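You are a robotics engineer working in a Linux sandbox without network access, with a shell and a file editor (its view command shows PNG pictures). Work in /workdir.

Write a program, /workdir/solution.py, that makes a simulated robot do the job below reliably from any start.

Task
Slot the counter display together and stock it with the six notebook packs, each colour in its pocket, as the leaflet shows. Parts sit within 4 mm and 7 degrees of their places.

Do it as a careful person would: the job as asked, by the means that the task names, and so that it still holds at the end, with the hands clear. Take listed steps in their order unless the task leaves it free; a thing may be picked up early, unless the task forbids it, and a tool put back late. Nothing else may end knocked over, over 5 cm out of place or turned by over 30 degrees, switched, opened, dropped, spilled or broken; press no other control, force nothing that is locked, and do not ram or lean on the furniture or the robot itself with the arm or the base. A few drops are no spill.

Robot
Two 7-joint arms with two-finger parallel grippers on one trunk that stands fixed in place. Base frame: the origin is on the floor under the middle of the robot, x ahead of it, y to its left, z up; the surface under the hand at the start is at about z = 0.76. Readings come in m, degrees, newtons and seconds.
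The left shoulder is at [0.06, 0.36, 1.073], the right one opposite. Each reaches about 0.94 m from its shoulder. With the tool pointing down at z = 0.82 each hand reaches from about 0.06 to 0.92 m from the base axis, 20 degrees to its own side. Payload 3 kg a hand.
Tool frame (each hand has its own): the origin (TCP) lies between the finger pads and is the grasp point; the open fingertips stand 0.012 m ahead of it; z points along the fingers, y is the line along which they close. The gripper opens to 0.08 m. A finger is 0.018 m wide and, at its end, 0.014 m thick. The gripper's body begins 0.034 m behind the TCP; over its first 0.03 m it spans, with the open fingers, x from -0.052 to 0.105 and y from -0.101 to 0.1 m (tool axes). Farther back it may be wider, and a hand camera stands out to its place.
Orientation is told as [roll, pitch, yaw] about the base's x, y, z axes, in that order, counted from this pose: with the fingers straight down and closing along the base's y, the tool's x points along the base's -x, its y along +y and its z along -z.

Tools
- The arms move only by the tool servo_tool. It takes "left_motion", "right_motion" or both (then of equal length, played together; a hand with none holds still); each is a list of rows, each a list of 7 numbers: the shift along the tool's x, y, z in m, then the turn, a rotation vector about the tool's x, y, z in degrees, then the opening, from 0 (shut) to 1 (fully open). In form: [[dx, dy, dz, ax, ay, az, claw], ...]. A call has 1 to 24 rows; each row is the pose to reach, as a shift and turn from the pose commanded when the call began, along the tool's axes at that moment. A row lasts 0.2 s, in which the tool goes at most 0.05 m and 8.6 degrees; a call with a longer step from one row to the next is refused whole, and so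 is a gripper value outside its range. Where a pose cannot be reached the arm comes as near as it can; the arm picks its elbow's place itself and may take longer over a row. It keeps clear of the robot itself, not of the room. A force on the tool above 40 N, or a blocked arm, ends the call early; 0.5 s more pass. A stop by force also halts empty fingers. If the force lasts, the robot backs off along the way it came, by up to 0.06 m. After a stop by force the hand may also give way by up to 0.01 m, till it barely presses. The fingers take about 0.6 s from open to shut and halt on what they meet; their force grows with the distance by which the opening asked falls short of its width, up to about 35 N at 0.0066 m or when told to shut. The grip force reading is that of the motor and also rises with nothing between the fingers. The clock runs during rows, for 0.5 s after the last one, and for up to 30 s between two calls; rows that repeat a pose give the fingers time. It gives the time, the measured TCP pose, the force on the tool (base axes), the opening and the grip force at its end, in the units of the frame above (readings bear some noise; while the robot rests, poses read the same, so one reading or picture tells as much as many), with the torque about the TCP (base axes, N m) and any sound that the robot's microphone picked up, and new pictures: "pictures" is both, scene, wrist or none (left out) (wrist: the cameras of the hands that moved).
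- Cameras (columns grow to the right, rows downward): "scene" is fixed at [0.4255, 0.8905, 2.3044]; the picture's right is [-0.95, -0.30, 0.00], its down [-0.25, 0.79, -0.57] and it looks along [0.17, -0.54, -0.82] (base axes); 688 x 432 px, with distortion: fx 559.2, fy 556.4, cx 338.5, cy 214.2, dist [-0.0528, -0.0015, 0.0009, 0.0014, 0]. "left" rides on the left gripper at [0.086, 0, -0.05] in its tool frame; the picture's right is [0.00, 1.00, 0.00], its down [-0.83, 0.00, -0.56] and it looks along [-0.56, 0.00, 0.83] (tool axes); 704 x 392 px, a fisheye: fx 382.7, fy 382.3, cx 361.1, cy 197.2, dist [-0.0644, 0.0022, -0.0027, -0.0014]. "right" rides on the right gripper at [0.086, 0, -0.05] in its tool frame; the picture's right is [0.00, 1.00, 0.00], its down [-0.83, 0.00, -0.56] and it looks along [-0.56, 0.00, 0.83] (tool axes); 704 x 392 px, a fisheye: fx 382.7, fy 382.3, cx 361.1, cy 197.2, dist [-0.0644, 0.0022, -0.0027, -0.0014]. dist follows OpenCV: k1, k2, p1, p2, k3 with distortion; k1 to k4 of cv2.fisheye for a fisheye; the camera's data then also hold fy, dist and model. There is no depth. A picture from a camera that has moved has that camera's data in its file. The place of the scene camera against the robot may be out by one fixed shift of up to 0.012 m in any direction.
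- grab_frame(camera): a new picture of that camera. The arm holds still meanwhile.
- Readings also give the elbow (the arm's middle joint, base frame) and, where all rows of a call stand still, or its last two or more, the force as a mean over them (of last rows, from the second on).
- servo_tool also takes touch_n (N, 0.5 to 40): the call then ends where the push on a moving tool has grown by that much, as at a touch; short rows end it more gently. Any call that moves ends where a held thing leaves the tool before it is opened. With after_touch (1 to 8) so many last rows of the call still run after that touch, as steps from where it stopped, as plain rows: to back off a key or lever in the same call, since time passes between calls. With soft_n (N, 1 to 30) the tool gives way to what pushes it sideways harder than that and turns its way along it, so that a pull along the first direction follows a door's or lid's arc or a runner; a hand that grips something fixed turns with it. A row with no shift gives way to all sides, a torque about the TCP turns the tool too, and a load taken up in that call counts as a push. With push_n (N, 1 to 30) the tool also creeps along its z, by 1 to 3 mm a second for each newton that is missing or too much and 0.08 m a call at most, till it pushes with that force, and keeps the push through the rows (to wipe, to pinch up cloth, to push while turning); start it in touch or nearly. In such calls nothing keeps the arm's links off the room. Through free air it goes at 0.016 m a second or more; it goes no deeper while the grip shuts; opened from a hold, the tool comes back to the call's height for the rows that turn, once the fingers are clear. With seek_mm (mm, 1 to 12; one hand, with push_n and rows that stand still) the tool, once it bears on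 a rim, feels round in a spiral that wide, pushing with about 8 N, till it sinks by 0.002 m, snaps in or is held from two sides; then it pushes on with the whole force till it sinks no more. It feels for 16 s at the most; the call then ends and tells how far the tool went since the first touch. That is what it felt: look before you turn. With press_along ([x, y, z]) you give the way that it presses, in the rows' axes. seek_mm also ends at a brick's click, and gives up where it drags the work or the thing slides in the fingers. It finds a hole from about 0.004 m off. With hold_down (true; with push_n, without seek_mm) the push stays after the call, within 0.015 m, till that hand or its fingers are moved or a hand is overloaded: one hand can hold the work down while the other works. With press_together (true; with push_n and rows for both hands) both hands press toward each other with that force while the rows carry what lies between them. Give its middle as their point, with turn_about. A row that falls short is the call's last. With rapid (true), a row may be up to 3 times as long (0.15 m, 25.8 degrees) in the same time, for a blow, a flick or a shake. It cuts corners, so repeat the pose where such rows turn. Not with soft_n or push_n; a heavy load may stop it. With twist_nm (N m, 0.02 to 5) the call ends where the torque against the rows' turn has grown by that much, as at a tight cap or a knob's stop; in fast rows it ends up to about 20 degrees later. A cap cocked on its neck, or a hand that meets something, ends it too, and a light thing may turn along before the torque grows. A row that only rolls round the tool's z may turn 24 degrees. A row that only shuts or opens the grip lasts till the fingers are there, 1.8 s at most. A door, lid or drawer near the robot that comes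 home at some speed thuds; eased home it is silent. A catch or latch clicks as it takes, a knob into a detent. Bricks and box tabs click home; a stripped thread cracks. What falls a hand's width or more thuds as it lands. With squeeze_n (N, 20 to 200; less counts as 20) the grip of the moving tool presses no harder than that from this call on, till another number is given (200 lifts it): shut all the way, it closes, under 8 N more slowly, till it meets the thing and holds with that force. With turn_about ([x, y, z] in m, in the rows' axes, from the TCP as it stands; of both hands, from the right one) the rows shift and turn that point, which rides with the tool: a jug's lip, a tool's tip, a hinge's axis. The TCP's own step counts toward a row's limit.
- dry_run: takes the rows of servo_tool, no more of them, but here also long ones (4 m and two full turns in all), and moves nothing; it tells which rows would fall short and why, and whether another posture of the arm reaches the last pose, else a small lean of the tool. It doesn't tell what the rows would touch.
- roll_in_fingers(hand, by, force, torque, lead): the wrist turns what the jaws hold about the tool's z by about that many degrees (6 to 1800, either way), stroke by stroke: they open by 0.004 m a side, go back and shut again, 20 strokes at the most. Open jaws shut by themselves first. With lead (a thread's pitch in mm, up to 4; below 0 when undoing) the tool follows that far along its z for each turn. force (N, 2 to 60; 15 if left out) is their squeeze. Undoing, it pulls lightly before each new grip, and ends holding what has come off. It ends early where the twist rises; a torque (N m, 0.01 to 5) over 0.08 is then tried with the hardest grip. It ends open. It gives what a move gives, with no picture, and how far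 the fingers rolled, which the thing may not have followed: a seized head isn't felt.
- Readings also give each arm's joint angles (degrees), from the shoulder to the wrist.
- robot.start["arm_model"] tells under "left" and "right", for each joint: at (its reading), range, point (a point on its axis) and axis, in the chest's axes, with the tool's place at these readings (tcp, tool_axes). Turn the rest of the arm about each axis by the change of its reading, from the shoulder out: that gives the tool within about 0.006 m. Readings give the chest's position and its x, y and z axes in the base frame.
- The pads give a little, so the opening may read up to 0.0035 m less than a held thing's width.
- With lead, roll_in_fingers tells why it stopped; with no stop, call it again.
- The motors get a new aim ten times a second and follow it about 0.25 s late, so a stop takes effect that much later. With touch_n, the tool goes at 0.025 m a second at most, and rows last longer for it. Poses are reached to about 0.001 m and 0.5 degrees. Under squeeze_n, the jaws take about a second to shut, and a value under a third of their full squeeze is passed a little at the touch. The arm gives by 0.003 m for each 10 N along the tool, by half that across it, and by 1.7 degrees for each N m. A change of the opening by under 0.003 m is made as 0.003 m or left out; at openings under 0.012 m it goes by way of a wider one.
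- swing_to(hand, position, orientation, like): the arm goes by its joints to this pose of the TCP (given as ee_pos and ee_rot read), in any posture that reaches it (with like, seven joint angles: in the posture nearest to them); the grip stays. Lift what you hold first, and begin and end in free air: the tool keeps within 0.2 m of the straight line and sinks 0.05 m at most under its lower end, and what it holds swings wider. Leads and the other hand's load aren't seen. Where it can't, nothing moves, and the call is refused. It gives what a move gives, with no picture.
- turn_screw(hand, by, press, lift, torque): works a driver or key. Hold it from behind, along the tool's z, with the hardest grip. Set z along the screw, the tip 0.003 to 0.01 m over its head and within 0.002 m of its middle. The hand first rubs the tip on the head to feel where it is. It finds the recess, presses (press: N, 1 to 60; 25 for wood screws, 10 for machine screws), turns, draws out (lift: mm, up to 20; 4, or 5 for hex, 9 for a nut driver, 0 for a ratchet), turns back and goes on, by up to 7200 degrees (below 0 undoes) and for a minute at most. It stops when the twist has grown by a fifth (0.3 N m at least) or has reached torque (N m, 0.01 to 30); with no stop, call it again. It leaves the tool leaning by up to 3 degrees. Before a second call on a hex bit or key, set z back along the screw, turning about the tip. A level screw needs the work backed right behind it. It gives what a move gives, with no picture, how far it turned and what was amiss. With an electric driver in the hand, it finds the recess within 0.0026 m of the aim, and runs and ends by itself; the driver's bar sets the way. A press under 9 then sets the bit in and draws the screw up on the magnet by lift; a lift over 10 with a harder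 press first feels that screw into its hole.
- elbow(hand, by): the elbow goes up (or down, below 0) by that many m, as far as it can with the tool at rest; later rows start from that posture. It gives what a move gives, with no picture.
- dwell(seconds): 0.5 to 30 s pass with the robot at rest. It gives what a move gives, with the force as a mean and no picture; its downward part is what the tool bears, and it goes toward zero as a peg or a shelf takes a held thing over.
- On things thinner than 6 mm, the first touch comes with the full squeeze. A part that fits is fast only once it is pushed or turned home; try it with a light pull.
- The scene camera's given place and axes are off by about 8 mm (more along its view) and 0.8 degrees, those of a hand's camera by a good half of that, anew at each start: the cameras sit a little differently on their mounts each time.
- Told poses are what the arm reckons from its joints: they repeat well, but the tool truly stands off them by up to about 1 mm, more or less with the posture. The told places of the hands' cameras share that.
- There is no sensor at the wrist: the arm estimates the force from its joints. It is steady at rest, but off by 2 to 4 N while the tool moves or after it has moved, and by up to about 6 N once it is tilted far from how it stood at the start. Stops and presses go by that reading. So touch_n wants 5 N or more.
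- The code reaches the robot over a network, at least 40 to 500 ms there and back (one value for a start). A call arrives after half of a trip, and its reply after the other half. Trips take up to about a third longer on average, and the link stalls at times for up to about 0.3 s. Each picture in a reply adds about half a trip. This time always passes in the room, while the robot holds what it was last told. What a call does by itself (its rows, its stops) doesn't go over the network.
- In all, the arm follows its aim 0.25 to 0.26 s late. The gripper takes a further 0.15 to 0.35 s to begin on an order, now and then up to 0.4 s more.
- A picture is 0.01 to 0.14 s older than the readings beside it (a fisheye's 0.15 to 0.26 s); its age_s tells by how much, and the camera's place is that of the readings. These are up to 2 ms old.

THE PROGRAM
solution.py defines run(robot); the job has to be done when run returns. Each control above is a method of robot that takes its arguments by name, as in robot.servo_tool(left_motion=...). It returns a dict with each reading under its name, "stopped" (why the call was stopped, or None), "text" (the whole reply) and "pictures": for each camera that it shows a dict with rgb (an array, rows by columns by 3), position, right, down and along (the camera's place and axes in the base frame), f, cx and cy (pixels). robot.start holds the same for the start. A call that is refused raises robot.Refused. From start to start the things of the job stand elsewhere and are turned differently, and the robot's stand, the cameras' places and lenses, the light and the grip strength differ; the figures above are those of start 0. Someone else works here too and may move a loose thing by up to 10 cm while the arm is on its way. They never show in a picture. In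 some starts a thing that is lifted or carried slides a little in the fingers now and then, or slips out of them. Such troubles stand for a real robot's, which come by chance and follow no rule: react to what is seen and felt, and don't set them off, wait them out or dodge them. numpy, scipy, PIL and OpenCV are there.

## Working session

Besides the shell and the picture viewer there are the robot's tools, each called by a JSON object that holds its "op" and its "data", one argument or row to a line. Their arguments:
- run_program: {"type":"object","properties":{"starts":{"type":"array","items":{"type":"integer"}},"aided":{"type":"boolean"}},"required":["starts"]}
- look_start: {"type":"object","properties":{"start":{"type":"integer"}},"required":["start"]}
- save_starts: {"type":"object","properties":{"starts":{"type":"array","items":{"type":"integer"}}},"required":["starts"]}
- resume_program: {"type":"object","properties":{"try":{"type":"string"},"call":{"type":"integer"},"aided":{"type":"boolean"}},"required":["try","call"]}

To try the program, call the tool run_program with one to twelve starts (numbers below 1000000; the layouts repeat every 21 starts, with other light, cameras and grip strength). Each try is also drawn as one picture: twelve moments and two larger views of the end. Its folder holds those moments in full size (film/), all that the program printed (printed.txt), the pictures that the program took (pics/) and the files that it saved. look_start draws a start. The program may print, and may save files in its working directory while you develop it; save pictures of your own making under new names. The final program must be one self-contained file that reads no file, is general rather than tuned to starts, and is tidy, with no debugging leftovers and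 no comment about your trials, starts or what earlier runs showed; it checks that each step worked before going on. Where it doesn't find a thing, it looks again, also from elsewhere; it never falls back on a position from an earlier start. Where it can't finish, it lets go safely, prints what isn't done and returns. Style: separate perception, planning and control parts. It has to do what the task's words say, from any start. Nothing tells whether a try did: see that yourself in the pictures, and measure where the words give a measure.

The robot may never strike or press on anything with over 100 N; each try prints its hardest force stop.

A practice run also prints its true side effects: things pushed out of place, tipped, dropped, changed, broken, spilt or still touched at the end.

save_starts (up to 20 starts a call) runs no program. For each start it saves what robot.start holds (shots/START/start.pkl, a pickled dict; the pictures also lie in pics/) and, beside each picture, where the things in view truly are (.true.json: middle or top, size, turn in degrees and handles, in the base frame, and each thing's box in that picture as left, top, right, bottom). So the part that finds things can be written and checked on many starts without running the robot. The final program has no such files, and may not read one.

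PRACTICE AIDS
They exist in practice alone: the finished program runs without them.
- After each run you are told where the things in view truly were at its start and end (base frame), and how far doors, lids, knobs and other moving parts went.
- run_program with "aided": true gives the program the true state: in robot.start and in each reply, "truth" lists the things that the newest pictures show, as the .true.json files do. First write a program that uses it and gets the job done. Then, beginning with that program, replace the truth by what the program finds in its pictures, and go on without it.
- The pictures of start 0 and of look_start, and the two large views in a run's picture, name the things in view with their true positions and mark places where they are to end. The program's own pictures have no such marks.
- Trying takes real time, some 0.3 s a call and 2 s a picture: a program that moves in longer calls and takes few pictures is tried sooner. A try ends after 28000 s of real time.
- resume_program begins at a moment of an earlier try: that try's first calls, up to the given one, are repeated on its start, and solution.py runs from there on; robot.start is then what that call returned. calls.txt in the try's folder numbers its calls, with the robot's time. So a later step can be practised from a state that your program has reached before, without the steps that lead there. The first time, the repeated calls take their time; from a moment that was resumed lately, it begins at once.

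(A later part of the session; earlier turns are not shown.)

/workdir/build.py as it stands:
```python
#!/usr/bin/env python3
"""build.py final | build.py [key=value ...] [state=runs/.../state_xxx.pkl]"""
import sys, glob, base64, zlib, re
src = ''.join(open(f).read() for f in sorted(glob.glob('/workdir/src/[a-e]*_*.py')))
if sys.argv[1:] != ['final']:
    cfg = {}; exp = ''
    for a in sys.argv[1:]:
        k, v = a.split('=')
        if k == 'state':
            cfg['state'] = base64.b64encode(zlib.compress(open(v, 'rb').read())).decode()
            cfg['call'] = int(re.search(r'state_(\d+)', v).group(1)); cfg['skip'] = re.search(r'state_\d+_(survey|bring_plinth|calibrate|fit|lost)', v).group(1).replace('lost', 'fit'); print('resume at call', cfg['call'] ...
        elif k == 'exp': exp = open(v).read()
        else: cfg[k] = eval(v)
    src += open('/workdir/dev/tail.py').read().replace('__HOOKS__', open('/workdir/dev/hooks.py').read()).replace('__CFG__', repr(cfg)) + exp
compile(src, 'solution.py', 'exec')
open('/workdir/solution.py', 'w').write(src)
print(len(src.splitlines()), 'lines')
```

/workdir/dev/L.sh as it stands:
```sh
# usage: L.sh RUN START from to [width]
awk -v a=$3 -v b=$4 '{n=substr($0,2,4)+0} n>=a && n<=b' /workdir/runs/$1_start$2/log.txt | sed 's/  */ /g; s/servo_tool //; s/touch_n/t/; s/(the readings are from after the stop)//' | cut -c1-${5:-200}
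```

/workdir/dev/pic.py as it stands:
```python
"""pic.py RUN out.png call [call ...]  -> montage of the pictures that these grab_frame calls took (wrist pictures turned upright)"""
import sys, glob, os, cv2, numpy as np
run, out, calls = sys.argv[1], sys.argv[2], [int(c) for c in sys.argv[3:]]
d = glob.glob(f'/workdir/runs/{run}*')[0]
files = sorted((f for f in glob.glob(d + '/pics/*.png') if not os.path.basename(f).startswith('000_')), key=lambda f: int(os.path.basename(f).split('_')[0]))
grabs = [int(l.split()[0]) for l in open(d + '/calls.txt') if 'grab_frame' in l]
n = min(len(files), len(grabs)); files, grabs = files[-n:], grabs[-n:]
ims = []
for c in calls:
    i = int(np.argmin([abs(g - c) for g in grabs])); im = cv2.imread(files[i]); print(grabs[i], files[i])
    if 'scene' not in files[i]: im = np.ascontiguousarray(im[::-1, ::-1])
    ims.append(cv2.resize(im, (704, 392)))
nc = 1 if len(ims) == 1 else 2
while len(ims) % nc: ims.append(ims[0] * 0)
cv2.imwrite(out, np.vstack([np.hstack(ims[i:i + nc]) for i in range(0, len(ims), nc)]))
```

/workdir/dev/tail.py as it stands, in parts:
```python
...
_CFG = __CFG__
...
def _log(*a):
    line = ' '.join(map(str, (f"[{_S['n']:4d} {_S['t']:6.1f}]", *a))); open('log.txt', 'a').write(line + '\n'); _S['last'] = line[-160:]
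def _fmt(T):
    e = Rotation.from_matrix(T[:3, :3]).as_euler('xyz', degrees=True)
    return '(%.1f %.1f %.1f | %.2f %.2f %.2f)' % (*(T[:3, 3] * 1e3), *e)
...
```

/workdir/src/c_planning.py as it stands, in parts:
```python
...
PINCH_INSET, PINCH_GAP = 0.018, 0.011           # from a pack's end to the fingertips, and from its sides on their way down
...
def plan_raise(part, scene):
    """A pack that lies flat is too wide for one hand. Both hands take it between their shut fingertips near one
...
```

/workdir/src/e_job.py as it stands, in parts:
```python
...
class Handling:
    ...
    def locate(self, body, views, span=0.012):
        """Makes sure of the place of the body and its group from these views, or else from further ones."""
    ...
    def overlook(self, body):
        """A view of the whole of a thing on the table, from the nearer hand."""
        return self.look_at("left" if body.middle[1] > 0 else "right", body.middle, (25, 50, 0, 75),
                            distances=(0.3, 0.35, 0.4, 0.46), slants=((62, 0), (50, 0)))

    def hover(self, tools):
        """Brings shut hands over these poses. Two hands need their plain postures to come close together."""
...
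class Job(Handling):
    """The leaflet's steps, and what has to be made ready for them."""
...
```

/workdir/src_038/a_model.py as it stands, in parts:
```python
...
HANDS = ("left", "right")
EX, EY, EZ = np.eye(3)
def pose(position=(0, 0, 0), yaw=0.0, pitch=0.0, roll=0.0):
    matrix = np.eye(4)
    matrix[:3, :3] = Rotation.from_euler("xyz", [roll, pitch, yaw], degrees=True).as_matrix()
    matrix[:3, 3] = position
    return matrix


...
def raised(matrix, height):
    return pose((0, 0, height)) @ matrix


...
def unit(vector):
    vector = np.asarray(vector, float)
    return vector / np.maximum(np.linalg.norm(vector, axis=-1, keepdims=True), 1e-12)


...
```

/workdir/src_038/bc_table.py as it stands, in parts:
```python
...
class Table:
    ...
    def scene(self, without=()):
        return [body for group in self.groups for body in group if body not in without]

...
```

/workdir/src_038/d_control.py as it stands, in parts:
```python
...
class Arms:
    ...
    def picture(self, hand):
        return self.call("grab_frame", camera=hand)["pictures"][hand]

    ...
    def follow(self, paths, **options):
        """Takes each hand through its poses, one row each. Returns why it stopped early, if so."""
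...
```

```bash
cd /workdir; bash dev/L.sh 048 13 0 400 230 | head -120
```

```text
[ 42 104.2] step panel red pack
[ 43 109.7] . {} l [0.3787 0.5699 1.0598] F[-0.7, -1.8, -0.2] w0.08
[ 44 111.8] . {} r [ 0.4416 -0.4211 0.9906] F[3.1, 0.8, 1.4] w0.0796
[ 45 111.8] confirm pack True (-1.38 -0.00 -0.24 | -0.00 0.09 0.00) sup 0.81
[ 46 113.7] . {} l [0.3803 0.5703 1.0601] F[-0.7, -1.6, -1.0] w0.08
[ 47 115.4] . swing_to {'hand': 'left', 'position': [0.38, 0.57, 1.06], 'orientation': [0.0, 0.0, 0.0], 'like': [30, -30, 0, 140, 0, 65, 30]} l [0.3798 0.5703 1.0599] F[0.1, 0.0, 0.8] w0.08
[ 47 115.4] unwind left [-13.9, -29.9, -18.3, 148.6, -10.4, 60.4, -24.6] -> [13.4, -39.0, -42.7, 147.5, -28.0, 65.9, -9.9] 1.7s
[ 48 117.6] . {} r [ 0.3797 -0.5705 1.0596] F[3.2, 1.8, 0.7] w0.0796
[ 49 119.7] . swing_to {'hand': 'right', 'position': [0.38, -0.57, 1.06], 'orientation': [0.0, 0.0, 0.0], 'like': [30, -30, 0, 140, 0, 65, 30]} r [ 0.3803 -0.5706 1.0603] F[1.2, -1.3, 0.9] w0.0796
[ 49 119.7] unwind right [-27.6, -28.6, -5.6, 148.9, -2.7, 59.6, -30.8] -> [13.3, -39.0, -42.7, 147.6, -27.8, 65.7, -10.0] 2.1s
[ 50 121.7] . {'squeeze_n': 200} l [0.3801 0.5699 1.0601] F[-0.7, 0.2, -0.2] w0.0
[ 51 127.1] . {} l [ 0.527 -0.2961 1.0593] F[0.4, 0.7, 0.1] w0.0
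[ 52 129.2] . {} l [ 0.5286 -0.2953 0.8347] F[0.0, 0.4, 1.7] w0.0
[ 53 130.9] . {'squeeze_n': 200} r [ 0.38 -0.5703 1.0607] F[1.5, -1.8, 1.3] w0.0
[ 54 136.1] . {} r [ 0.4038 -0.4546 1.0226] F[4.1, 1.6, 2.4] w0.0
[ 55 138.1] . {} r [ 0.4044 -0.455 0.8302] F[2.1, -0.5, 1.1] w0.0
[ 56 141.1] . {'t': 10} l [ 0.5276 -0.2956 0.7852] F[0.4, 0.3, 1.1] w0.0 r [ 0.405 -0.4548 0.7806] F[3.4, -0.4, 0.7] w0.0
[ 56 141.1] two hands 10 Q [61.7, 65.4, -14.6, 62.6, 39.8, 44.2, -117.0] [36.8, 29.5, -58.5, 156.7, 106.3, 63.0, 31.5] F [0.4 0.3 1.1] [ 3.4 -0.4 0.7] miss 0.8 0.8
[ 57 145.0] . {'t': 8} l [ 0.5198 -0.3042 0.7854] F[5.9, 5.0, 0.6] w0.0 r [ 0.4141 -0.4456 0.7807] F[-1.1, -5.4, 0.7] w0.0
[ 57 145.0] two hands 16 Q [62.5, 65.8, -14.6, 62.0, 39.3, 44.0, -115.4] [38.8, 29.6, -58.1, 156.2, 107.8, 62.1, 32.8] F [5.9 5. 0.6] [-1.1 -5.4 0.7] miss 3.9 2.7
[ 58 146.2] . {} l [ 0.5197 -0.3045 0.7846] F[8.0, 8.0, 0.8] w0.0 r [ 0.4142 -0.4453 0.7808] F[-3.7, -8.0, 1.0] w0.0
[ 58 146.2] two hands 2 Q [62.6, 66.0, -14.6, 61.8, 39.1, 43.9, -115.0] [38.9, 29.5, -58.1, 156.2, 107.8, 61.9, 32.9] F [8. 8. 0.8] [-3.7 -8. 1. ] miss 6.1 4.9
[ 59 149.5] . {} l [ 0.5372 -0.3313 0.8603] F[-0.2, -0.4, -0.2] w0.0 r [ 0.4398 -0.4647 0.8551] F[3.2, 0.1, -0.2] w0.0
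[ 59 149.5] two hands 13 Q [60.2, 67.8, -15.5, 47.1, 34.6, 55.5, -108.4] [51.0, 10.3, -75.2, 155.7, 89.4, 48.1, 44.8] F [-0.2 -0.4 -0.2] [ 3.2 0.1 -0.2] miss 0.8 0.4
[ 60 150.8] . {} l [ 0.5374 -0.331 0.8601] F[0.0, -0.3, 0.3] w0.0 r [ 0.4398 -0.4646 0.8549] F[3.3, 0.1, -0.1] w0.0
[ 60 150.8] two hands 3 Q [60.2, 67.7, -15.5, 47.2, 34.6, 55.4, -108.5] [51.0, 10.4, -75.2, 155.7, 89.5, 48.2, 44.8] F [ 0. -0.3 0.3] [ 3.3 0.1 -0.1] miss 0.6 0.4
[ 61 152.4] . {} l [ 0.5373 -0.3315 0.8479] F[0.1, -0.1, 1.6] w0.0 r [ 0.4401 -0.4642 0.8432] F[2.8, -0.4, 2.4] w0.0
[ 61 152.4] two hands 4 Q [60.0, 69.1, -15.1, 46.4, 34.5, 54.8, -108.5] [47.1, 15.5, -70.8, 155.0, 93.2, 52.3, 42.7] F [ 0.1 -0.1 1.6] [ 2.8 -0.4 2.4] miss 0.6 0.2
[ 62 154.3] . {} l [ 0.5471 -0.3215 0.8476] F[-2.0, -1.6, 0.0] w0.0 r [ 0.4307 -0.474 0.8435] F[2.1, 0.8, 0.7] w0.0
[ 62 154.3] two hands 6 Q [59.1, 68.2, -14.8, 47.9, 34.7, 54.5, -109.9] [46.0, 15.0, -72.1, 155.6, 91.4, 52.7, 41.9] F [-2. -1.6 0. ] [2.1 0.8 0.7] miss 0.3 0.4
[ 63 155.8] . {} l [ 0.5467 -0.3218 0.8978] F[-1.5, -1.8, 0.8] w0.0 r [ 0.4306 -0.4744 0.8933] F[2.3, -0.7, -0.7] w0.0
[ 63 155.8] two hands 3 Q [59.4, 63.4, -15.4, 49.4, 33.5, 57.7, -108.7] [40.8, -16.2, -68.5, 160.0, 64.6, 27.9, 59.7] F [-1.5 -1.8 0.8] [ 2.3 -0.7 -0.7] miss 0.6 0.5
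[ 64 157.6] . {'squeeze_n': 200} r [ 0.4305 -0.4743 0.8932] F[2.4, 0.0, 0.7] w0.0796
[ 65 163.6] . {} l [0.4226 0.3389 1.0602] F[-0.2, 0.0, 0.4] w0.0
[ 66 165.7] . {} l [0.3809 0.5701 1.0605] F[1.4, -1.9, -0.3] w0.0
[ 67 170.8] . {} r [ 0.4379 -0.4348 1.0247] F[1.2, -1.1, -1.3] w0.0796
[ 68 173.0] . {} r [ 0.4403 -0.4209 1.0252] F[3.6, 0.7, -0.6] w0.0796
[ 69 173.0] confirm pack False (0.00 0.00 0.00 | 0.00 0.00 0.00) sup 0.08
[ 69 173.0] SLIP/LOST red pack (542.4 -345.6 810.0 | 135.09 90.00 0.00)
[ 71 176.1] . {} l [0.3802 0.57 1.0606] F[1.7, -1.5, -1.8] w0.0
[ 72 180.0] . {} r [ 0.5381 -0.4547 1.0845] F[1.8, -0.8, -0.2] w0.0796
[ 74 181.3] . {} l [0.3796 0.57 1.0596] F[1.7, -0.1, -0.2] w0.0
[ 75 183.9] . {} r [ 0.459 -0.4657 1.0848] F[2.3, 0.2, -0.9] w0.0796
[ 77 185.5] . {} l [0.3797 0.5699 1.0599] F[2.3, 1.0, 0.0] w0.0
[ 78 188.2] . {} r [ 0.4157 -0.3979 1.0842] F[2.5, -0.4, -0.1] w0.0796
[ 80 190.7] . {} r [ 0.3796 -0.57 1.0604] F[0.8, 0.5, 0.0] w0.0796
[ 81 192.4] . {'squeeze_n': 200} l [0.3797 0.5699 1.0599] F[1.9, 0.4, 0.3] w0.0798
[ 82 198.4] . {} l [ 0.3949 -0.2834 1.0612] F[-0.4, 0.8, 1.1] w0.0798
[ 83 199.4] . {} l [ 0.3949 -0.2835 1.0408] F[1.2, 0.8, 1.6] w0.0798
[ 84 199.4] confirm tall riser True (1.32 -6.61 0.00 | -0.00 -0.00 0.12) sup 0.94
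[ 84 199.4] confirm pack True (1.92 0.51 1.31 | -0.71 -0.05 1.21) sup 0.77
[ 84 199.4] FOUND red pack 4 (546.2 -342.7 775.0 | 90.00 0.00 -43.46) rel (379.0 -191.5 15.0 | 90.00 -0.00 47.47) sup 0.77
[ 85 209.4] . {} l [0.3806 0.5314 1.0598] F[-0.5, -1.0, -0.6] w0.0798
[ 86 211.1] . {} l [0.3805 0.5694 1.0596] F[1.5, 0.8, -0.4] w0.0798
[ 87 212.1] . swing_to {'hand': 'left', 'position': [0.38, 0.57, 1.06], 'orientation': [0.0, 0.0, 0.0], 'like': [30, -30, 0, 140, 0, 65, 30]} l [0.3802 0.5695 1.0606] F[0.7, 0.6, -0.8] w0.0798
[ 87 212.1] unwind left [15.4, -39.9, -44.3, 147.3, -29.2, 66.7, -9.0] -> [13.4, -38.9, -42.6, 147.4, -27.6, 66.1, -10.3] 1.0s
[ 88 213.2] . {} r [ 0.3798 -0.5697 1.0603] F[1.7, -0.5, -0.5] w0.0796
[ 89 214.2] . swing_to {'hand': 'right', 'position': [0.38, -0.57, 1.06], 'orientation': [0.0, 0.0, 0.0], 'like': [30, -30, 0, 140, 0, 65, 30]} r [ 0.3796 -0.57 1.0604] F[2.0, -0.2, -0.2] w0.0796
[ 89 214.2] unwind right [13.3, -38.9, -42.6, 147.4, -27.7, 66.1, -10.2] -> [11.9, -38.1, -41.5, 147.5, -26.7, 65.6, -11.1] 1.0s
[ 90 216.6] . {'squeeze_n': 200} l [0.3801 0.5695 1.0605] F[0.0, 0.1, -0.4] w0.0
[ 91 222.5] . {} l [ 0.5317 -0.2923 1.0615] F[-0.4, 1.0, -0.4] w0.0
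[ 92 225.2] . {} l [ 0.5306 -0.2924 0.8342] F[-0.2, -0.1, 1.3] w0.0
[ 93 227.3] . {'squeeze_n': 200} r [ 0.3797 -0.5699 1.0604] F[3.6, 0.5, -2.0] w0.0
[ 94 232.6] . {} r [ 0.3943 -0.4399 0.9071] F[1.2, -1.3, 1.5] w0.0
[ 95 233.7] . {} r [ 0.3939 -0.4387 0.8297] F[3.4, -1.4, 1.9] w0.0
[ 96 236.4] . {'t': 10} l [ 0.5309 -0.2927 0.7847] F[1.4, 0.4, 0.7] w0.0 r [ 0.3938 -0.4398 0.7796] F[2.3, -1.3, 1.7] w0.0
[ 96 236.4] two hands 10 Q [61.2, 64.9, -13.8, 63.5, 38.9, 43.1, -115.4] [74.2, -52.2, -110.2, 162.6, 53.2, -7.3, 22.8] F [1.4 0.4 0.7] [ 2.3 -1.3 1.7] miss 0.4 0.8
[ 97 240.4] . {'t': 8} l [ 0.5222 -0.3017 0.7846] F[4.6, 4.7, 0.4] w0.0 r [ 0.404 -0.4298 0.7802] F[-3.7, -5.0, 1.0] w0.0
[ 97 240.4] two hands 16 Q [62.0, 65.5, -13.8, 62.6, 38.3, 43.0, -113.7] [76.4, -55.0, -109.8, 161.9, 53.6, -10.5, 23.8] F [4.6 4.7 0.4] [-3.7 -5. 1. ] miss 3.9 2.5
[ 98 241.6] . {} l [ 0.5229 -0.3023 0.7847] F[7.0, 7.6, 0.3] w0.0 r [ 0.4047 -0.4296 0.7802] F[-5.4, -7.6, 1.9] w0.0
[ 98 241.6] two hands 2 Q [62.0, 65.6, -13.9, 62.4, 38.1, 43.0, -113.3] [76.6, -55.2, -109.7, 161.8, 53.7, -10.9, 23.9] F [7. 7.6 0.3] [-5.4 -7.6 1.9] miss 6.5 4.4
[ 99 243.1] . {} STOP row 4 (right hand): the force on the tool passed its limit a l [ 0.5268 -0.3065 0.7984] F[1.4, 0.1, 1.2] w0.0 r [ 0.4083 -0.4325 0.7934] F[1.0, -0.7, 3.4] w0.0
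[ 99 243.1] two hands 13 Q [61.7, 65.4, -14.1, 60.6, 37.1, 44.8, -112.2] [75.6, -51.0, -107.1, 162.1, 55.0, -7.4, 25.6] F [1.4 0.1 1.2] [ 1. -0.7 3.4] miss 66.4 67.1
[ 100 244.5] . {} l [ 0.527 -0.3065 0.7982] F[0.4, -0.9, 1.4] w0.0 r [ 0.4084 -0.4325 0.7934] F[1.1, 0.1, 2.5] w0.0
[ 100 244.5] two hands 3 Q [61.7, 65.5, -14.1, 60.6, 37.2, 44.8, -112.2] [75.6, -51.0, -107.1, 162.1, 55.0, -7.4, 25.6] F [ 0.4 -0.9 1.4] [1.1 0.1 2.5] miss 0.3 0.1
[ 101 246.2] . {} STOP row 4 (right hand): the force on the tool passed its limit a l [ 0.5281 -0.3053 0.7918] F[0.9, 0.3, -0.1] w0.0 r [ 0.408 -0.4344 0.7913] F[1.7, -0.4, 6.5] w0.0
[ 101 246.2] two hands 4 Q [61.3, 66.0, -13.5, 60.5, 37.2, 43.9, -112.6] [74.7, -52.4, -107.8, 162.1, 54.0, -7.6, 24.3] F [ 0.9 0.3 -0.1] [ 1.7 -0.4 6.5] miss 5.7 10.1
[ 102 248.2] . {} l [ 0.5375 -0.2961 0.7927] F[-0.1, -0.9, -0.1] w0.0 r [ 0.399 -0.4436 0.7911] F[2.0, 0.2, 2.2] w0.0
[ 102 248.2] two hands 6 Q [60.3, 65.3, -13.2, 61.5, 37.2, 43.8, -113.9] [72.8, -49.7, -108.0, 162.7, 53.7, -4.7, 24.0] F [-0.1 -0.9 -0.1] [2. 0.2 2.2] miss 1.1 0.7
[ 103 249.5] . {} l [ 0.5372 -0.2956 0.8423] F[1.2, 0.3, -1.2] w0.0 r [ 0.3988 -0.4441 0.8402] F[3.7, -0.9, -0.4] w0.0
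[ 103 249.5] two hands 3 Q [60.7, 59.5, -13.7, 64.8, 35.5, 46.3, -112.5] [61.9, -37.0, -92.8, 166.2, 56.1, 5.9, 31.5] F [ 1.2 0.3 -1.2] [ 3.7 -0.9 -0.4] miss 0.5 1.1
[ 104 251.2] . {'squeeze_n': 200} r [ 0.3987 -0.4434 0.8406] F[3.5, 0.1, 0.9] w0.08
[ 105 256.4] . {} r [ 0.4381 -0.4236 1.0243] F[2.6, 1.2, -0.5] w0.08
[ 106 257.9] . {} r [ 0.4471 -0.4183 1.0238] F[2.2, 0.9, -0.4] w0.08
[ 107 257.9] confirm pack False (0.00 0.00 0.00 | 0.00 0.00 0.00) sup 0.03
[ 107 257.9] SLIP/LOST red pack (546.2 -342.7 810.0 | 133.46 90.00 0.00)
[ 109 264.4] . {} l [0.4234 0.3341 1.0609] F[1.8, -1.0, 0.1] w0.0
[ 110 266.5] . {} l [0.3804 0.5699 1.0605] F[0.6, -1.3, 0.5] w0.0
[ 111 270.5] . {} r [ 0.5437 -0.4541 1.0835] F[0.5, 1.3, -0.3] w0.08
[ 113 272.1] . {} l [0.3803 0.57 1.0605] F[0.5, 0.8, 0.1] w0.0
[ 114 274.9] . {} r [ 0.4648 -0.4639 1.0843] F[3.8, 0.5, 0.0] w0.08
[ 116 276.4] . {} l [0.3803 0.5699 1.0605] F[-1.4, 0.8, 0.1] w0.0
[ 117 278.9] . {} r [ 0.4208 -0.3955 1.0839] F[3.4, 0.2, -1.8] w0.08
[ 119 281.2] . {} r [ 0.3802 -0.5703 1.0598] F[2.8, 0.2, -0.5] w0.08
[ 120 282.9] . {'squeeze_n': 200} l [0.3805 0.5698 1.0604] F[-0.9, -0.1, 0.3] w0.08
[ 121 288.1] . {} l [ 0.4021 -0.2821 1.0601] F[-0.1, 0.7, 0.0] w0.08
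[ 122 289.1] . {} l [ 0.4017 -0.2822 1.0394] F[0.3, -0.1, 0.1] w0.08
[ 123 289.1] confirm pack True (2.69 0.66 0.48 | -0.61 -0.12 1.02) sup 0.78
[ 123 289.1] FOUND red pack 4 (550.3 -344.0 775.0 | 90.00 0.00 -44.30) rel (380.2 -187.5 15.0 | 90.00 -0.00 46.63) sup 0.78
[ 123 289.1] nudge pack (550.3 -344.0 775.0 | 90.00 0.00 -44.30)
[ 123 289.1] drag pack right 11 (479.5 -391.7 801.5 | 0.00 0.00 0.00) (460.2 -386.7 801.5 | 0.00 0.00 0.00)
[ 124 303.3] . {} l [0.3821 0.5302 1.0593] F[0.4, 0.0, -1.2] w0.08
[ 125 304.2] . {} l [0.3811 0.5695 1.0594] F[0.7, -1.3, 0.6] w0.08
[ 126 306.1] . {'squeeze_n': 200} r [ 0.3809 -0.5701 1.0598] F[1.8, -1.6, -1.5] w0.0
[ 127 309.3] . {} r [ 0.4793 -0.3913 0.8508] F[3.0, -0.7, -0.4] w0.0
[ 128 310.6] . {} r [ 0.4789 -0.3909 0.8091] F[2.2, -0.6, -0.9] w0.0
[ 129 313.1] . {'t': 6} STOP row 9 (right hand): touch r [ 0.4792 -0.3915 0.802 ] F[1.5, -1.3, 1.6] w0.0
[ 129 313.1] lower 16.0 left 8.9
[ 130 316.4] . {'push_n': 16, 'press_along': [-0.0, -0.0017453283658983088, 0.9999984769132877]} r [ 0.4636 -0.3875 0.8021] F[9.9, -0.2, 15.9] w0.0
[ 130 316.4] expected (534.7 -340.0 775.0 | 90.00 0.00 -44.30)
[ 131 318.6] . {} r [ 0.4612 -0.3859 0.8655] F[3.5, -1.3, -0.9] w0.0
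[ 132 321.3] . {'squeeze_n': 200} r [ 0.4601 -0.3867 0.8656] F[3.6, -1.3, -0.7] w0.0796
[ 133 323.6] . {} r [ 0.4331 -0.4164 0.9897] F[2.0, -0.6, 0.8] w0.0796
[ 134 323.6] dragged to (538.6 -340.1 775.0 | 90.00 -0.00 -42.96)
[ 135 326.2] . {} l [0.3806 0.5699 1.0598] F[0.3, 0.1, 0.2] w0.08
[ 136 327.2] . swing_to {'hand': 'left', 'position': [0.38, 0.57, 1.06], 'orientation': [0.0, 0.0, 0.0], 'like': [30, -30, 0, 140, 0, 65, 30]} l [0.3806 0.5701 1.0598] F[0.4, 0.7, 0.3] w0.08
[ 136 327.2] unwind left [12.7, -38.5, -42.1, 147.5, -27.4, 65.6, -10.4] -> [11.8, -38.0, -41.4, 147.6, -26.7, 65.3, -11.0] 1.0s
[ 137 329.4] . {} r [ 0.3796 -0.5701 1.0603] F[1.8, 1.1, -0.4] w0.0796
[ 138 330.4] . swing_to {'hand': 'right', 'position': [0.38, -0.57, 1.06], 'orientation': [0.0, 0.0, 0.0], 'like': [30, -30, 0, 140, 0, 65, 30]} r [ 0.3795 -0.5703 1.0596] F[1.8, 1.2, -0.8] w0.0796
[ 138 330.4] unwind right [8.6, -36.6, -38.8, 147.7, -24.3, 64.5, -13.1] -> [13.5, -39.1, -42.9, 147.5, -28.1, 66.0, -10.0] 1.0s
```

```bash
cd /workdir; cat > dev/x_pinch.py <<'EOF'

def _work(s):
    t, arms = s.table, s.arms
    part = t.lost.pop(); t.loose.append([part]); part.pose = pose((0.5432, -0.3468, 0.775), -45.18, 0, 90)
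    s.locate(part, [s.overlook(part)], 0.02)
    pinches, way, place = plan_raise(part, t.scene())
    _log('WAY', way, _fmt(place), [(_fmt(a), b) for a, b in pinches.values()])
    def move(shifts, outward=0.0, **options):
        return arms.follow({hand: [pose(shift + outward * share * out) @ arms.aim[hand]
                                   for shift, share in zip(shifts, np.linspace(0, 1, len(shifts) + 1)[1:])]
                            for hand, (_, out) in pinches.items()}, **options)
    s.hover({hand: pose(PINCH_GAP * out) @ tool for hand, (tool, out) in pinches.items()})
    move(np.linspace(-0.005, -0.05, 10)[:, None] * EZ, touch_n=10)
    move(np.zeros((16, 3)), -PINCH_GAP - 0.005, touch_n=8)
    move(np.zeros((2, 3)), -_CFG['squeeze'])
    for h in HANDS: arms.picture(h)
    for k in range(4):
        move(np.linspace(0, way[1] / 4, 4)[1:])
        for h in HANDS: arms.picture(h)
    move(np.linspace(0, way[3] - way[1], 4)[1:])
    move(np.zeros((6, 3)), PINCH_GAP + 0.0025)
    for h in HANDS: arms.picture(h)
    move(np.outer((0.01, 0.03, 0.05), EZ))
    raise _Done
Job.work = _work
EOF
python build.py goon=1 verbose=1 state=runs/042_start13/state_0042_lost.pkl exp=dev/x_pinch.py squeeze=0.007; grep -n "_Done" dev/hooks.py | head -3
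```

```text
resume at call 42
3197 lines
1:class _Done(BaseException): pass
16:        if _S['stage'] > _CFG.get('stages', 99): raise _Done()
```

{"op": "resume_program", "data": {
  "try": "042_start13",
  "call": 42
}}

```text
start 13: the program ran to its end; ended at 160 s after 35 calls; force stops 0; side effects: none; picture: runs/049_start13/film.png
truly, at the start (base frame, m): display plinth middle [0.747, 0.031, 0.773], turned -91.0 degrees; stepped side panel middle [0.753, 0.398, 0.842], turned -87.0 degrees; stepped side panel middle [0.793, 0.4, 0.842], turned -87.0 degrees; stepped side panel middle [0.832, 0.402, 0.842], turned -87.0 degrees; price board middle [0.593, 0.38, 0.788], turned -87.0 degrees; low cross board middle [0.673, 0.385, 0.803], turned -87.0 degrees; high cross board middle [0.713, 0.387, 0.818], turned -87.0 degrees; tall cross board middle [0.873, 0.395, 0.833], turned -87.0 degrees; low riser middle [0.566, 0.045, 0.775], turned 84.0 degrees; low riser middle [0.511, 0.157, 0.775], turned 20.0 degrees; tall riser middle [0.54, -0.163, 0.79], turned -40.0 degrees; tall riser middle [0.474, 0.071, 0.79], turned 14.0 degrees; blue notebook pack middle [0.724, -0.351, 0.839], turned -81.0 degrees; orange notebook pack middle [0.764, -0.214, 0.839], turned -81.0 degrees; red notebook pack middle [0.645, -0.232, 0.839], turned -81.0 degrees; green notebook pack middle [0.783, -0.342, 0.839], turned -81.0 degrees
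truly, at the end (base frame, m): display plinth middle [0.747, 0.031, 0.773], turned -91.0 degrees; stepped side panel middle [0.753, 0.398, 0.842], turned -87.0 degrees; stepped side panel middle [0.793, 0.4, 0.842], turned -87.0 degrees; stepped side panel middle [0.832, 0.402, 0.842], turned -87.0 degrees; price board middle [0.593, 0.38, 0.788], turned -87.0 degrees; low cross board middle [0.673, 0.385, 0.803], turned -87.0 degrees; high cross board middle [0.713, 0.387, 0.818], turned -87.0 degrees; tall cross board middle [0.873, 0.395, 0.833], turned -87.0 degrees; low riser middle [0.566, 0.045, 0.775], turned 84.0 degrees; low riser middle [0.511, 0.157, 0.775], turned 20.0 degrees; tall riser middle [0.54, -0.163, 0.79], turned -40.0 degrees; tall riser middle [0.474, 0.071, 0.79], turned 14.0 degrees; blue notebook pack middle [0.724, -0.351, 0.839], turned -81.0 degrees; orange notebook pack middle [0.764, -0.214, 0.839], turned -81.0 degrees; red notebook pack middle [0.494, -0.405, 0.775], turned -43.0 degrees; green notebook pack middle [0.783, -0.342, 0.839], turned -81.0 degrees
solution.py:3012: UserWarning: Gimbal lock detected. Setting third angle to zero since it is not possible to uniquely determine all angles.
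  job.work()
[  77  160.2] DEV STOP
```

```bash
cd /workdir; bash dev/L.sh 049 13 45 400 260 | grep -v "two hands" | grep -E "WAY|\] \. " | tail -14; grep grab_frame runs/049_start13/calls.txt | awk '{print $1}' | tr '\n' ' '; python dev/pic.py 049_start13 v/a.png 59 60 62 63 65 66
```

```text
[ 52 128.6] . {} l [ 0.5285 -0.2958 0.8365] F[-0.4, -1.0, 0.9] w0.0
[ 53 130.4] . {'squeeze_n': 200} r [ 0.3799 -0.5702 1.0605] F[2.2, -0.4, 1.4] w0.0
[ 54 135.5] . {} r [ 0.404 -0.4546 1.0215] F[3.1, 0.1, 3.1] w0.0
[ 55 137.6] . {} r [ 0.4048 -0.4551 0.8306] F[2.9, 0.1, 1.6] w0.0
[ 56 140.3] . {'t': 10} l [ 0.5282 -0.295 0.7852] F[-0.2, -0.3, 1.8] w0.0 r [ 0.4047 -0.4552 0.7807] F[2.6, 0.3, 2.1] w0.0
[ 57 144.4] . {'t': 8} STOP row 16 (left hand): touch l [ 0.5201 -0.3038 0.7852] F[2.4, 1.9, 0.9] w0.0 r [ 0.4133 -0.4465 0.7803] F[2.1, -0.8, 0.3] w0.0
[ 58 145.5] . {} l [ 0.5207 -0.3047 0.7859] F[10.0, 9.5, 1.1] w0.0 r [ 0.415 -0.445 0.7805] F[-5.2, -9.3, 0.3] w0.0
[ 61 147.6] . {} l [ 0.5226 -0.3118 0.8033] F[5.7, 5.2, -0.9] w0.0 r [ 0.4225 -0.4484 0.7997] F[-2.5, -4.2, -0.6] w0.0
[ 64 149.6] . {} l [ 0.5264 -0.3199 0.8224] F[-0.3, -0.4, 0.6] w0.0 r [ 0.4298 -0.4523 0.818 ] F[3.9, 0.0, 0.1] w0.0
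[ 67 151.8] . {} l [ 0.5314 -0.3255 0.8413] F[-0.1, 0.6, -0.5] w0.0 r [ 0.4358 -0.4579 0.837 ] F[2.9, -1.5, 1.7] w0.0
[ 70 153.9] . {} l [ 0.537 -0.3315 0.8598] F[-0.5, -0.3, -0.3] w0.0 r [ 0.4411 -0.4643 0.8549] F[3.0, 0.0, 1.2] w0.0
[ 73 156.0] . {} l [ 0.5376 -0.3316 0.849 ] F[-1.4, -1.8, 0.8] w0.0 r [ 0.4411 -0.464 0.844 ] F[2.7, -0.3, -0.1] w0.0
[ 74 157.9] . {} l [ 0.547 -0.3224 0.8488] F[-1.0, -1.2, 0.7] w0.0 r [ 0.4319 -0.4738 0.844 ] F[3.3, 0.4, 0.2] w0.0
[ 77 160.2] . {} l [ 0.547 -0.322 0.8984] F[0.1, -0.8, 1.1] w0.0 r [ 0.4311 -0.4733 0.8937] F[2.8, 2.2, 1.4] w0.0
5 7 10 12 14 16 29 33 36 39 42 45 59 60 62 63 65 66 68 69 71 72 75 76 59 /workdir/runs/049_start13/pics/078_left.png
60 /workdir/runs/049_start13/pics/079_right.png
62 /workdir/runs/049_start13/pics/081_left.png
63 /workdir/runs/049_start13/pics/082_right.png
65 /workdir/runs/049_start13/pics/084_left.png
66 /workdir/runs/049_start13/pics/085_right.png
```

View /workdir/v/a.png

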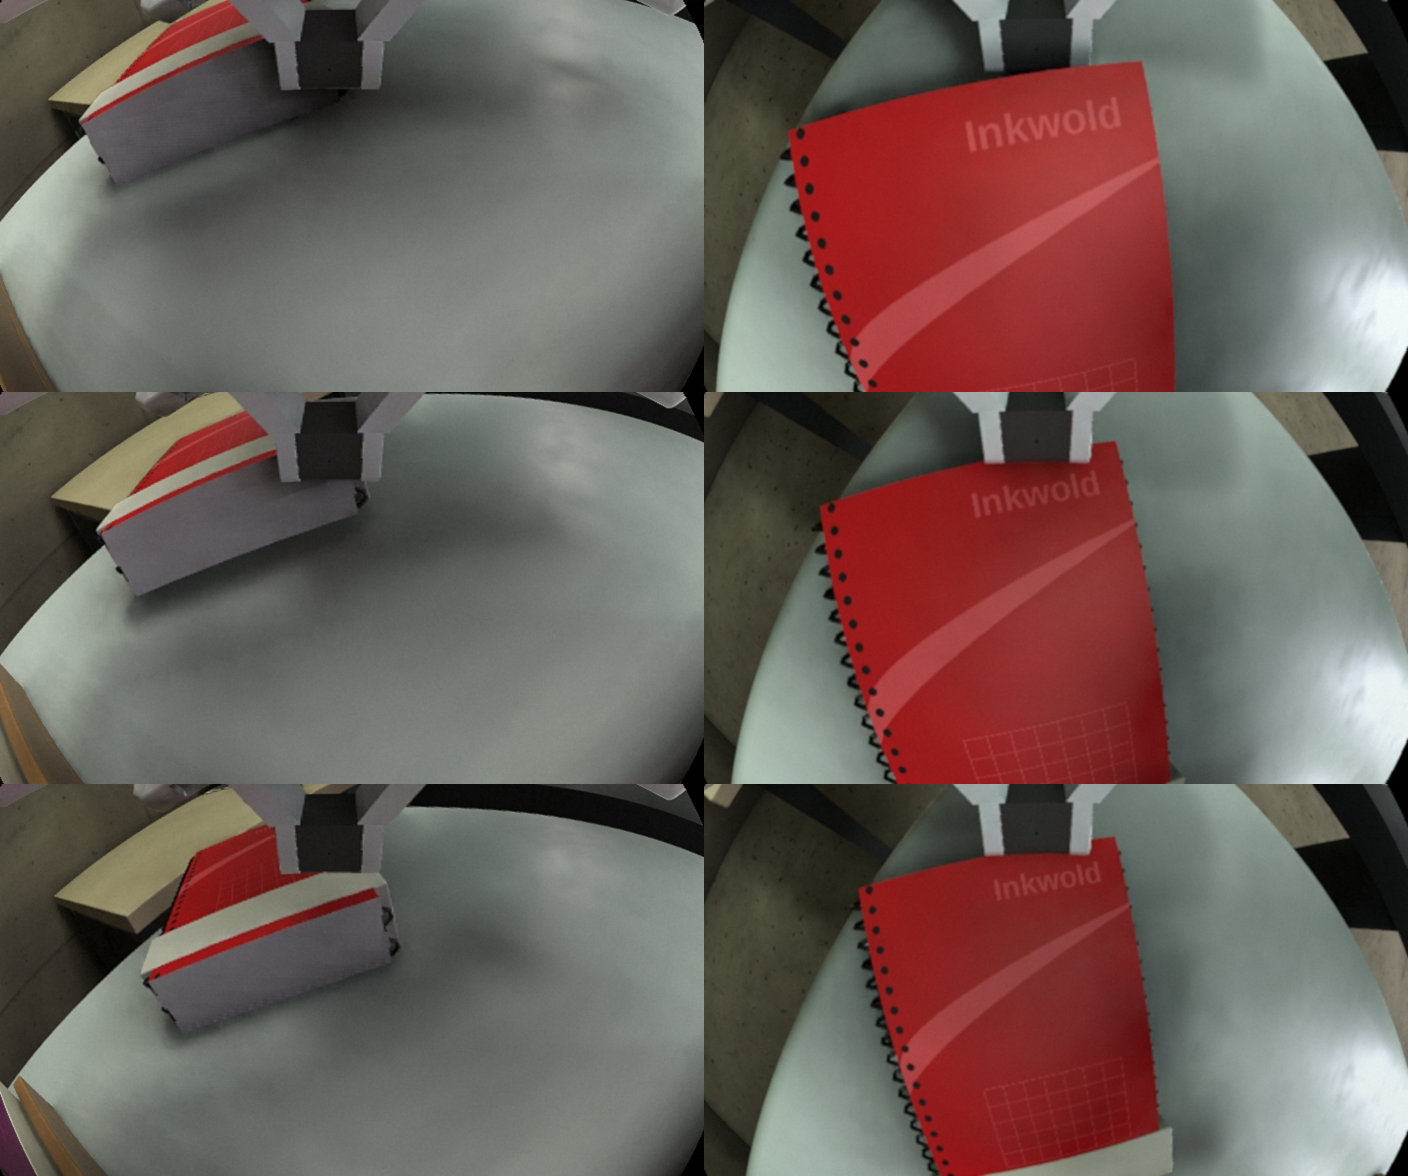

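```bash
cd /workdir; cat > dev/x_pinch.py <<'EOF'

def _work(s):
    t, arms = s.table, s.arms
    part = t.lost.pop(); t.loose.append([part]); part.pose = pose((0.5432, -0.3468, 0.775), -45.18, 0, 90)
    s.locate(part, [s.overlook(part)], 0.02)
    pinches, way, place = plan_raise(part, t.scene())
    pinches = {h: (raised(tool, -0.004), out) for h, (tool, out) in pinches.items()}
    def move(shifts, outward=0.0, **options):
        return arms.follow({hand: [pose(shift + outward * share * out) @ arms.aim[hand]
                                   for shift, share in zip(shifts, np.linspace(0, 1, len(shifts) + 1)[1:])]
                            for hand, (_, out) in pinches.items()}, **options)
    s.hover({hand: pose(PINCH_GAP * out) @ tool for hand, (tool, out) in pinches.items()})
    move(np.linspace(-0.005, -0.05, 10)[:, None] * EZ, touch_n=10)
    move(np.zeros((16, 3)), -PINCH_GAP - 0.005, touch_n=8)
    move(np.zeros((2, 3)), -_CFG['squeeze'])
    back = unit(way[1] * (1, 1, 0)); r, h = 0.1 - PINCH_INSET, 0.015
    arc = [back * (r - r * np.cos(a) + h * np.sin(a)) + EZ * (r * np.sin(a) + h * np.cos(a) - h) for a in np.radians(np.linspace(0, 90, _CFG['rows'] + 1)[1:])]
    arms.follow({hand: [pose(shift) @ arms.aim[hand] for shift in arc + arc[-1:]] + [pose(arc[-1] + k * out) @ arms.aim[hand] for k in (0.004, 0.009, 0.015)] for hand, (_, out) in pinches.items()})
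    for h in HANDS: arms.picture(h)
    move(np.outer((0.01, 0.03, 0.05), EZ))
    raise _Done
Job.work = _work
EOF
python build.py goon=1 verbose=1 state=runs/042_start13/state_0042_lost.pkl exp=dev/x_pinch.py squeeze=0.007 rows=4
```

```text
resume at call 42
3194 lines
```

{"op": "resume_program", "data": {
  "try": "042_start13",
  "call": 42
}}

```text
start 13: the program ran to its end; ended at 151 s after 20 calls; force stops 0; side effects: none; picture: runs/050_start13/film.png
truly, at the start (base frame, m): display plinth middle [0.747, 0.031, 0.773], turned -91.0 degrees; stepped side panel middle [0.753, 0.398, 0.842], turned -87.0 degrees; stepped side panel middle [0.793, 0.4, 0.842], turned -87.0 degrees; stepped side panel middle [0.832, 0.402, 0.842], turned -87.0 degrees; price board middle [0.593, 0.38, 0.788], turned -87.0 degrees; low cross board middle [0.673, 0.385, 0.803], turned -87.0 degrees; high cross board middle [0.713, 0.387, 0.818], turned -87.0 degrees; tall cross board middle [0.873, 0.395, 0.833], turned -87.0 degrees; low riser middle [0.566, 0.045, 0.775], turned 84.0 degrees; low riser middle [0.511, 0.157, 0.775], turned 20.0 degrees; tall riser middle [0.54, -0.163, 0.79], turned -40.0 degrees; tall riser middle [0.474, 0.071, 0.79], turned 14.0 degrees; blue notebook pack middle [0.724, -0.351, 0.839], turned -81.0 degrees; orange notebook pack middle [0.764, -0.214, 0.839], turned -81.0 degrees; red notebook pack middle [0.645, -0.232, 0.839], turned -81.0 degrees; green notebook pack middle [0.783, -0.342, 0.839], turned -81.0 degrees
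truly, at the end (base frame, m): display plinth middle [0.747, 0.031, 0.773], turned -91.0 degrees; stepped side panel middle [0.753, 0.398, 0.842], turned -87.0 degrees; stepped side panel middle [0.793, 0.4, 0.842], turned -87.0 degrees; stepped side panel middle [0.832, 0.402, 0.842], turned -87.0 degrees; price board middle [0.593, 0.38, 0.788], turned -87.0 degrees; low cross board middle [0.673, 0.385, 0.803], turned -87.0 degrees; high cross board middle [0.713, 0.387, 0.818], turned -87.0 degrees; tall cross board middle [0.873, 0.395, 0.833], turned -87.0 degrees; low riser middle [0.566, 0.045, 0.775], turned 84.0 degrees; low riser middle [0.511, 0.157, 0.775], turned 20.0 degrees; tall riser middle [0.54, -0.163, 0.79], turned -40.0 degrees; tall riser middle [0.474, 0.071, 0.79], turned 14.0 degrees; blue notebook pack middle [0.724, -0.351, 0.839], turned -81.0 degrees; orange notebook pack middle [0.764, -0.214, 0.839], turned -81.0 degrees; red notebook pack middle [0.492, -0.408, 0.775], turned -44.0 degrees; green notebook pack middle [0.783, -0.342, 0.839], turned -81.0 degrees
[  62  151.1] DEV STOP
```

```bash
cd /workdir; bash dev/L.sh 050 13 55 400 260 | tail -14; python dev/pic.py 050_start13 v/a.png 60 61
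```

```text
[ 55 139.2] . {} r [ 0.4048 -0.4554 0.8266] F[2.0, -0.3, 1.7] w0.0
[ 56 142.3] . {'t': 10} STOP row 10 (right hand): touch l [ 0.5278 -0.296 0.7813] F[0.5, 0.5, 0.8] w0.0 r [ 0.4048 -0.4545 0.7769] F[3.1, -1.0, 1.7] w0.0
[ 56 142.3] two hands 10 Q [61.6, 66.0, -14.5, 62.1, 39.8, 44.3, -116.6] [38.1, 31.8, -59.2, 156.7, 107.9, 64.9, 31.4] F [0.5 0.5 0.8] [ 3.1 -1. 1.7] miss 0.6 0.9
[ 57 146.2] . {'t': 8} l [ 0.5194 -0.3045 0.7813] F[6.1, 6.2, 2.1] w0.0 r [ 0.4137 -0.4459 0.777 ] F[-1.6, -6.1, 0.6] w0.0
[ 57 146.2] two hands 16 Q [62.4, 66.4, -14.5, 61.4, 39.2, 44.0, -115.0] [39.2, 31.2, -58.2, 156.1, 109.0, 63.4, 32.5] F [6.1 6.2 2.1] [-1.6 -6.1 0.6] miss 4.1 3.6
[ 58 147.4] . {} l [ 0.5199 -0.3048 0.7808] F[13.1, 13.7, 2.2] w0.0 r [ 0.4149 -0.444 0.7769] F[-8.1, -14.7, -0.6] w0.0
[ 58 147.4] two hands 2 Q [62.6, 66.6, -14.8, 61.2, 38.9, 43.9, -114.2] [39.7, 31.0, -58.1, 156.1, 109.3, 62.5, 32.9] F [13.1 13.7 2.2] [ -8.1 -14.7 -0.6] miss 11.2 8.4
[ 59 149.0] . {} l [ 0.5413 -0.3415 0.8395] F[1.0, -1.7, -0.3] w0.0 r [ 0.4661 -0.484 0.8428] F[1.4, 1.8, 1.1] w0.0
[ 59 149.0] two hands 8 Q [57.1, 79.9, -15.0, 27.5, 32.6, 61.5, -103.7] [43.0, 23.3, -68.4, 149.7, 93.8, 58.7, 44.8] F [ 1. -1.7 -0.3] [1.4 1.8 1.1] miss 57.8 35.9
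[ 62 151.1] . {} l [ 0.5409 -0.3418 0.8884] F[-0.3, 1.1, 0.0] w0.0 r [ 0.4662 -0.4845 0.8931] F[3.3, -0.2, -0.8] w0.0
[ 62 151.1] two hands 3 Q [56.9, 71.0, -10.8, 36.2, 27.8, 61.2, -103.5] [66.3, 9.7, -92.6, 151.9, 81.6, 49.2, 53.3] F [-0.3 1.1 0. ] [ 3.3 -0.2 -0.8] miss 58.2 35.4
[ 62 151.1] DEV STOP
[ 62 151.1] end; cpu 0
60 /workdir/runs/050_start13/pics/079_left.png
61 /workdir/runs/050_start13/pics/080_right.png
```

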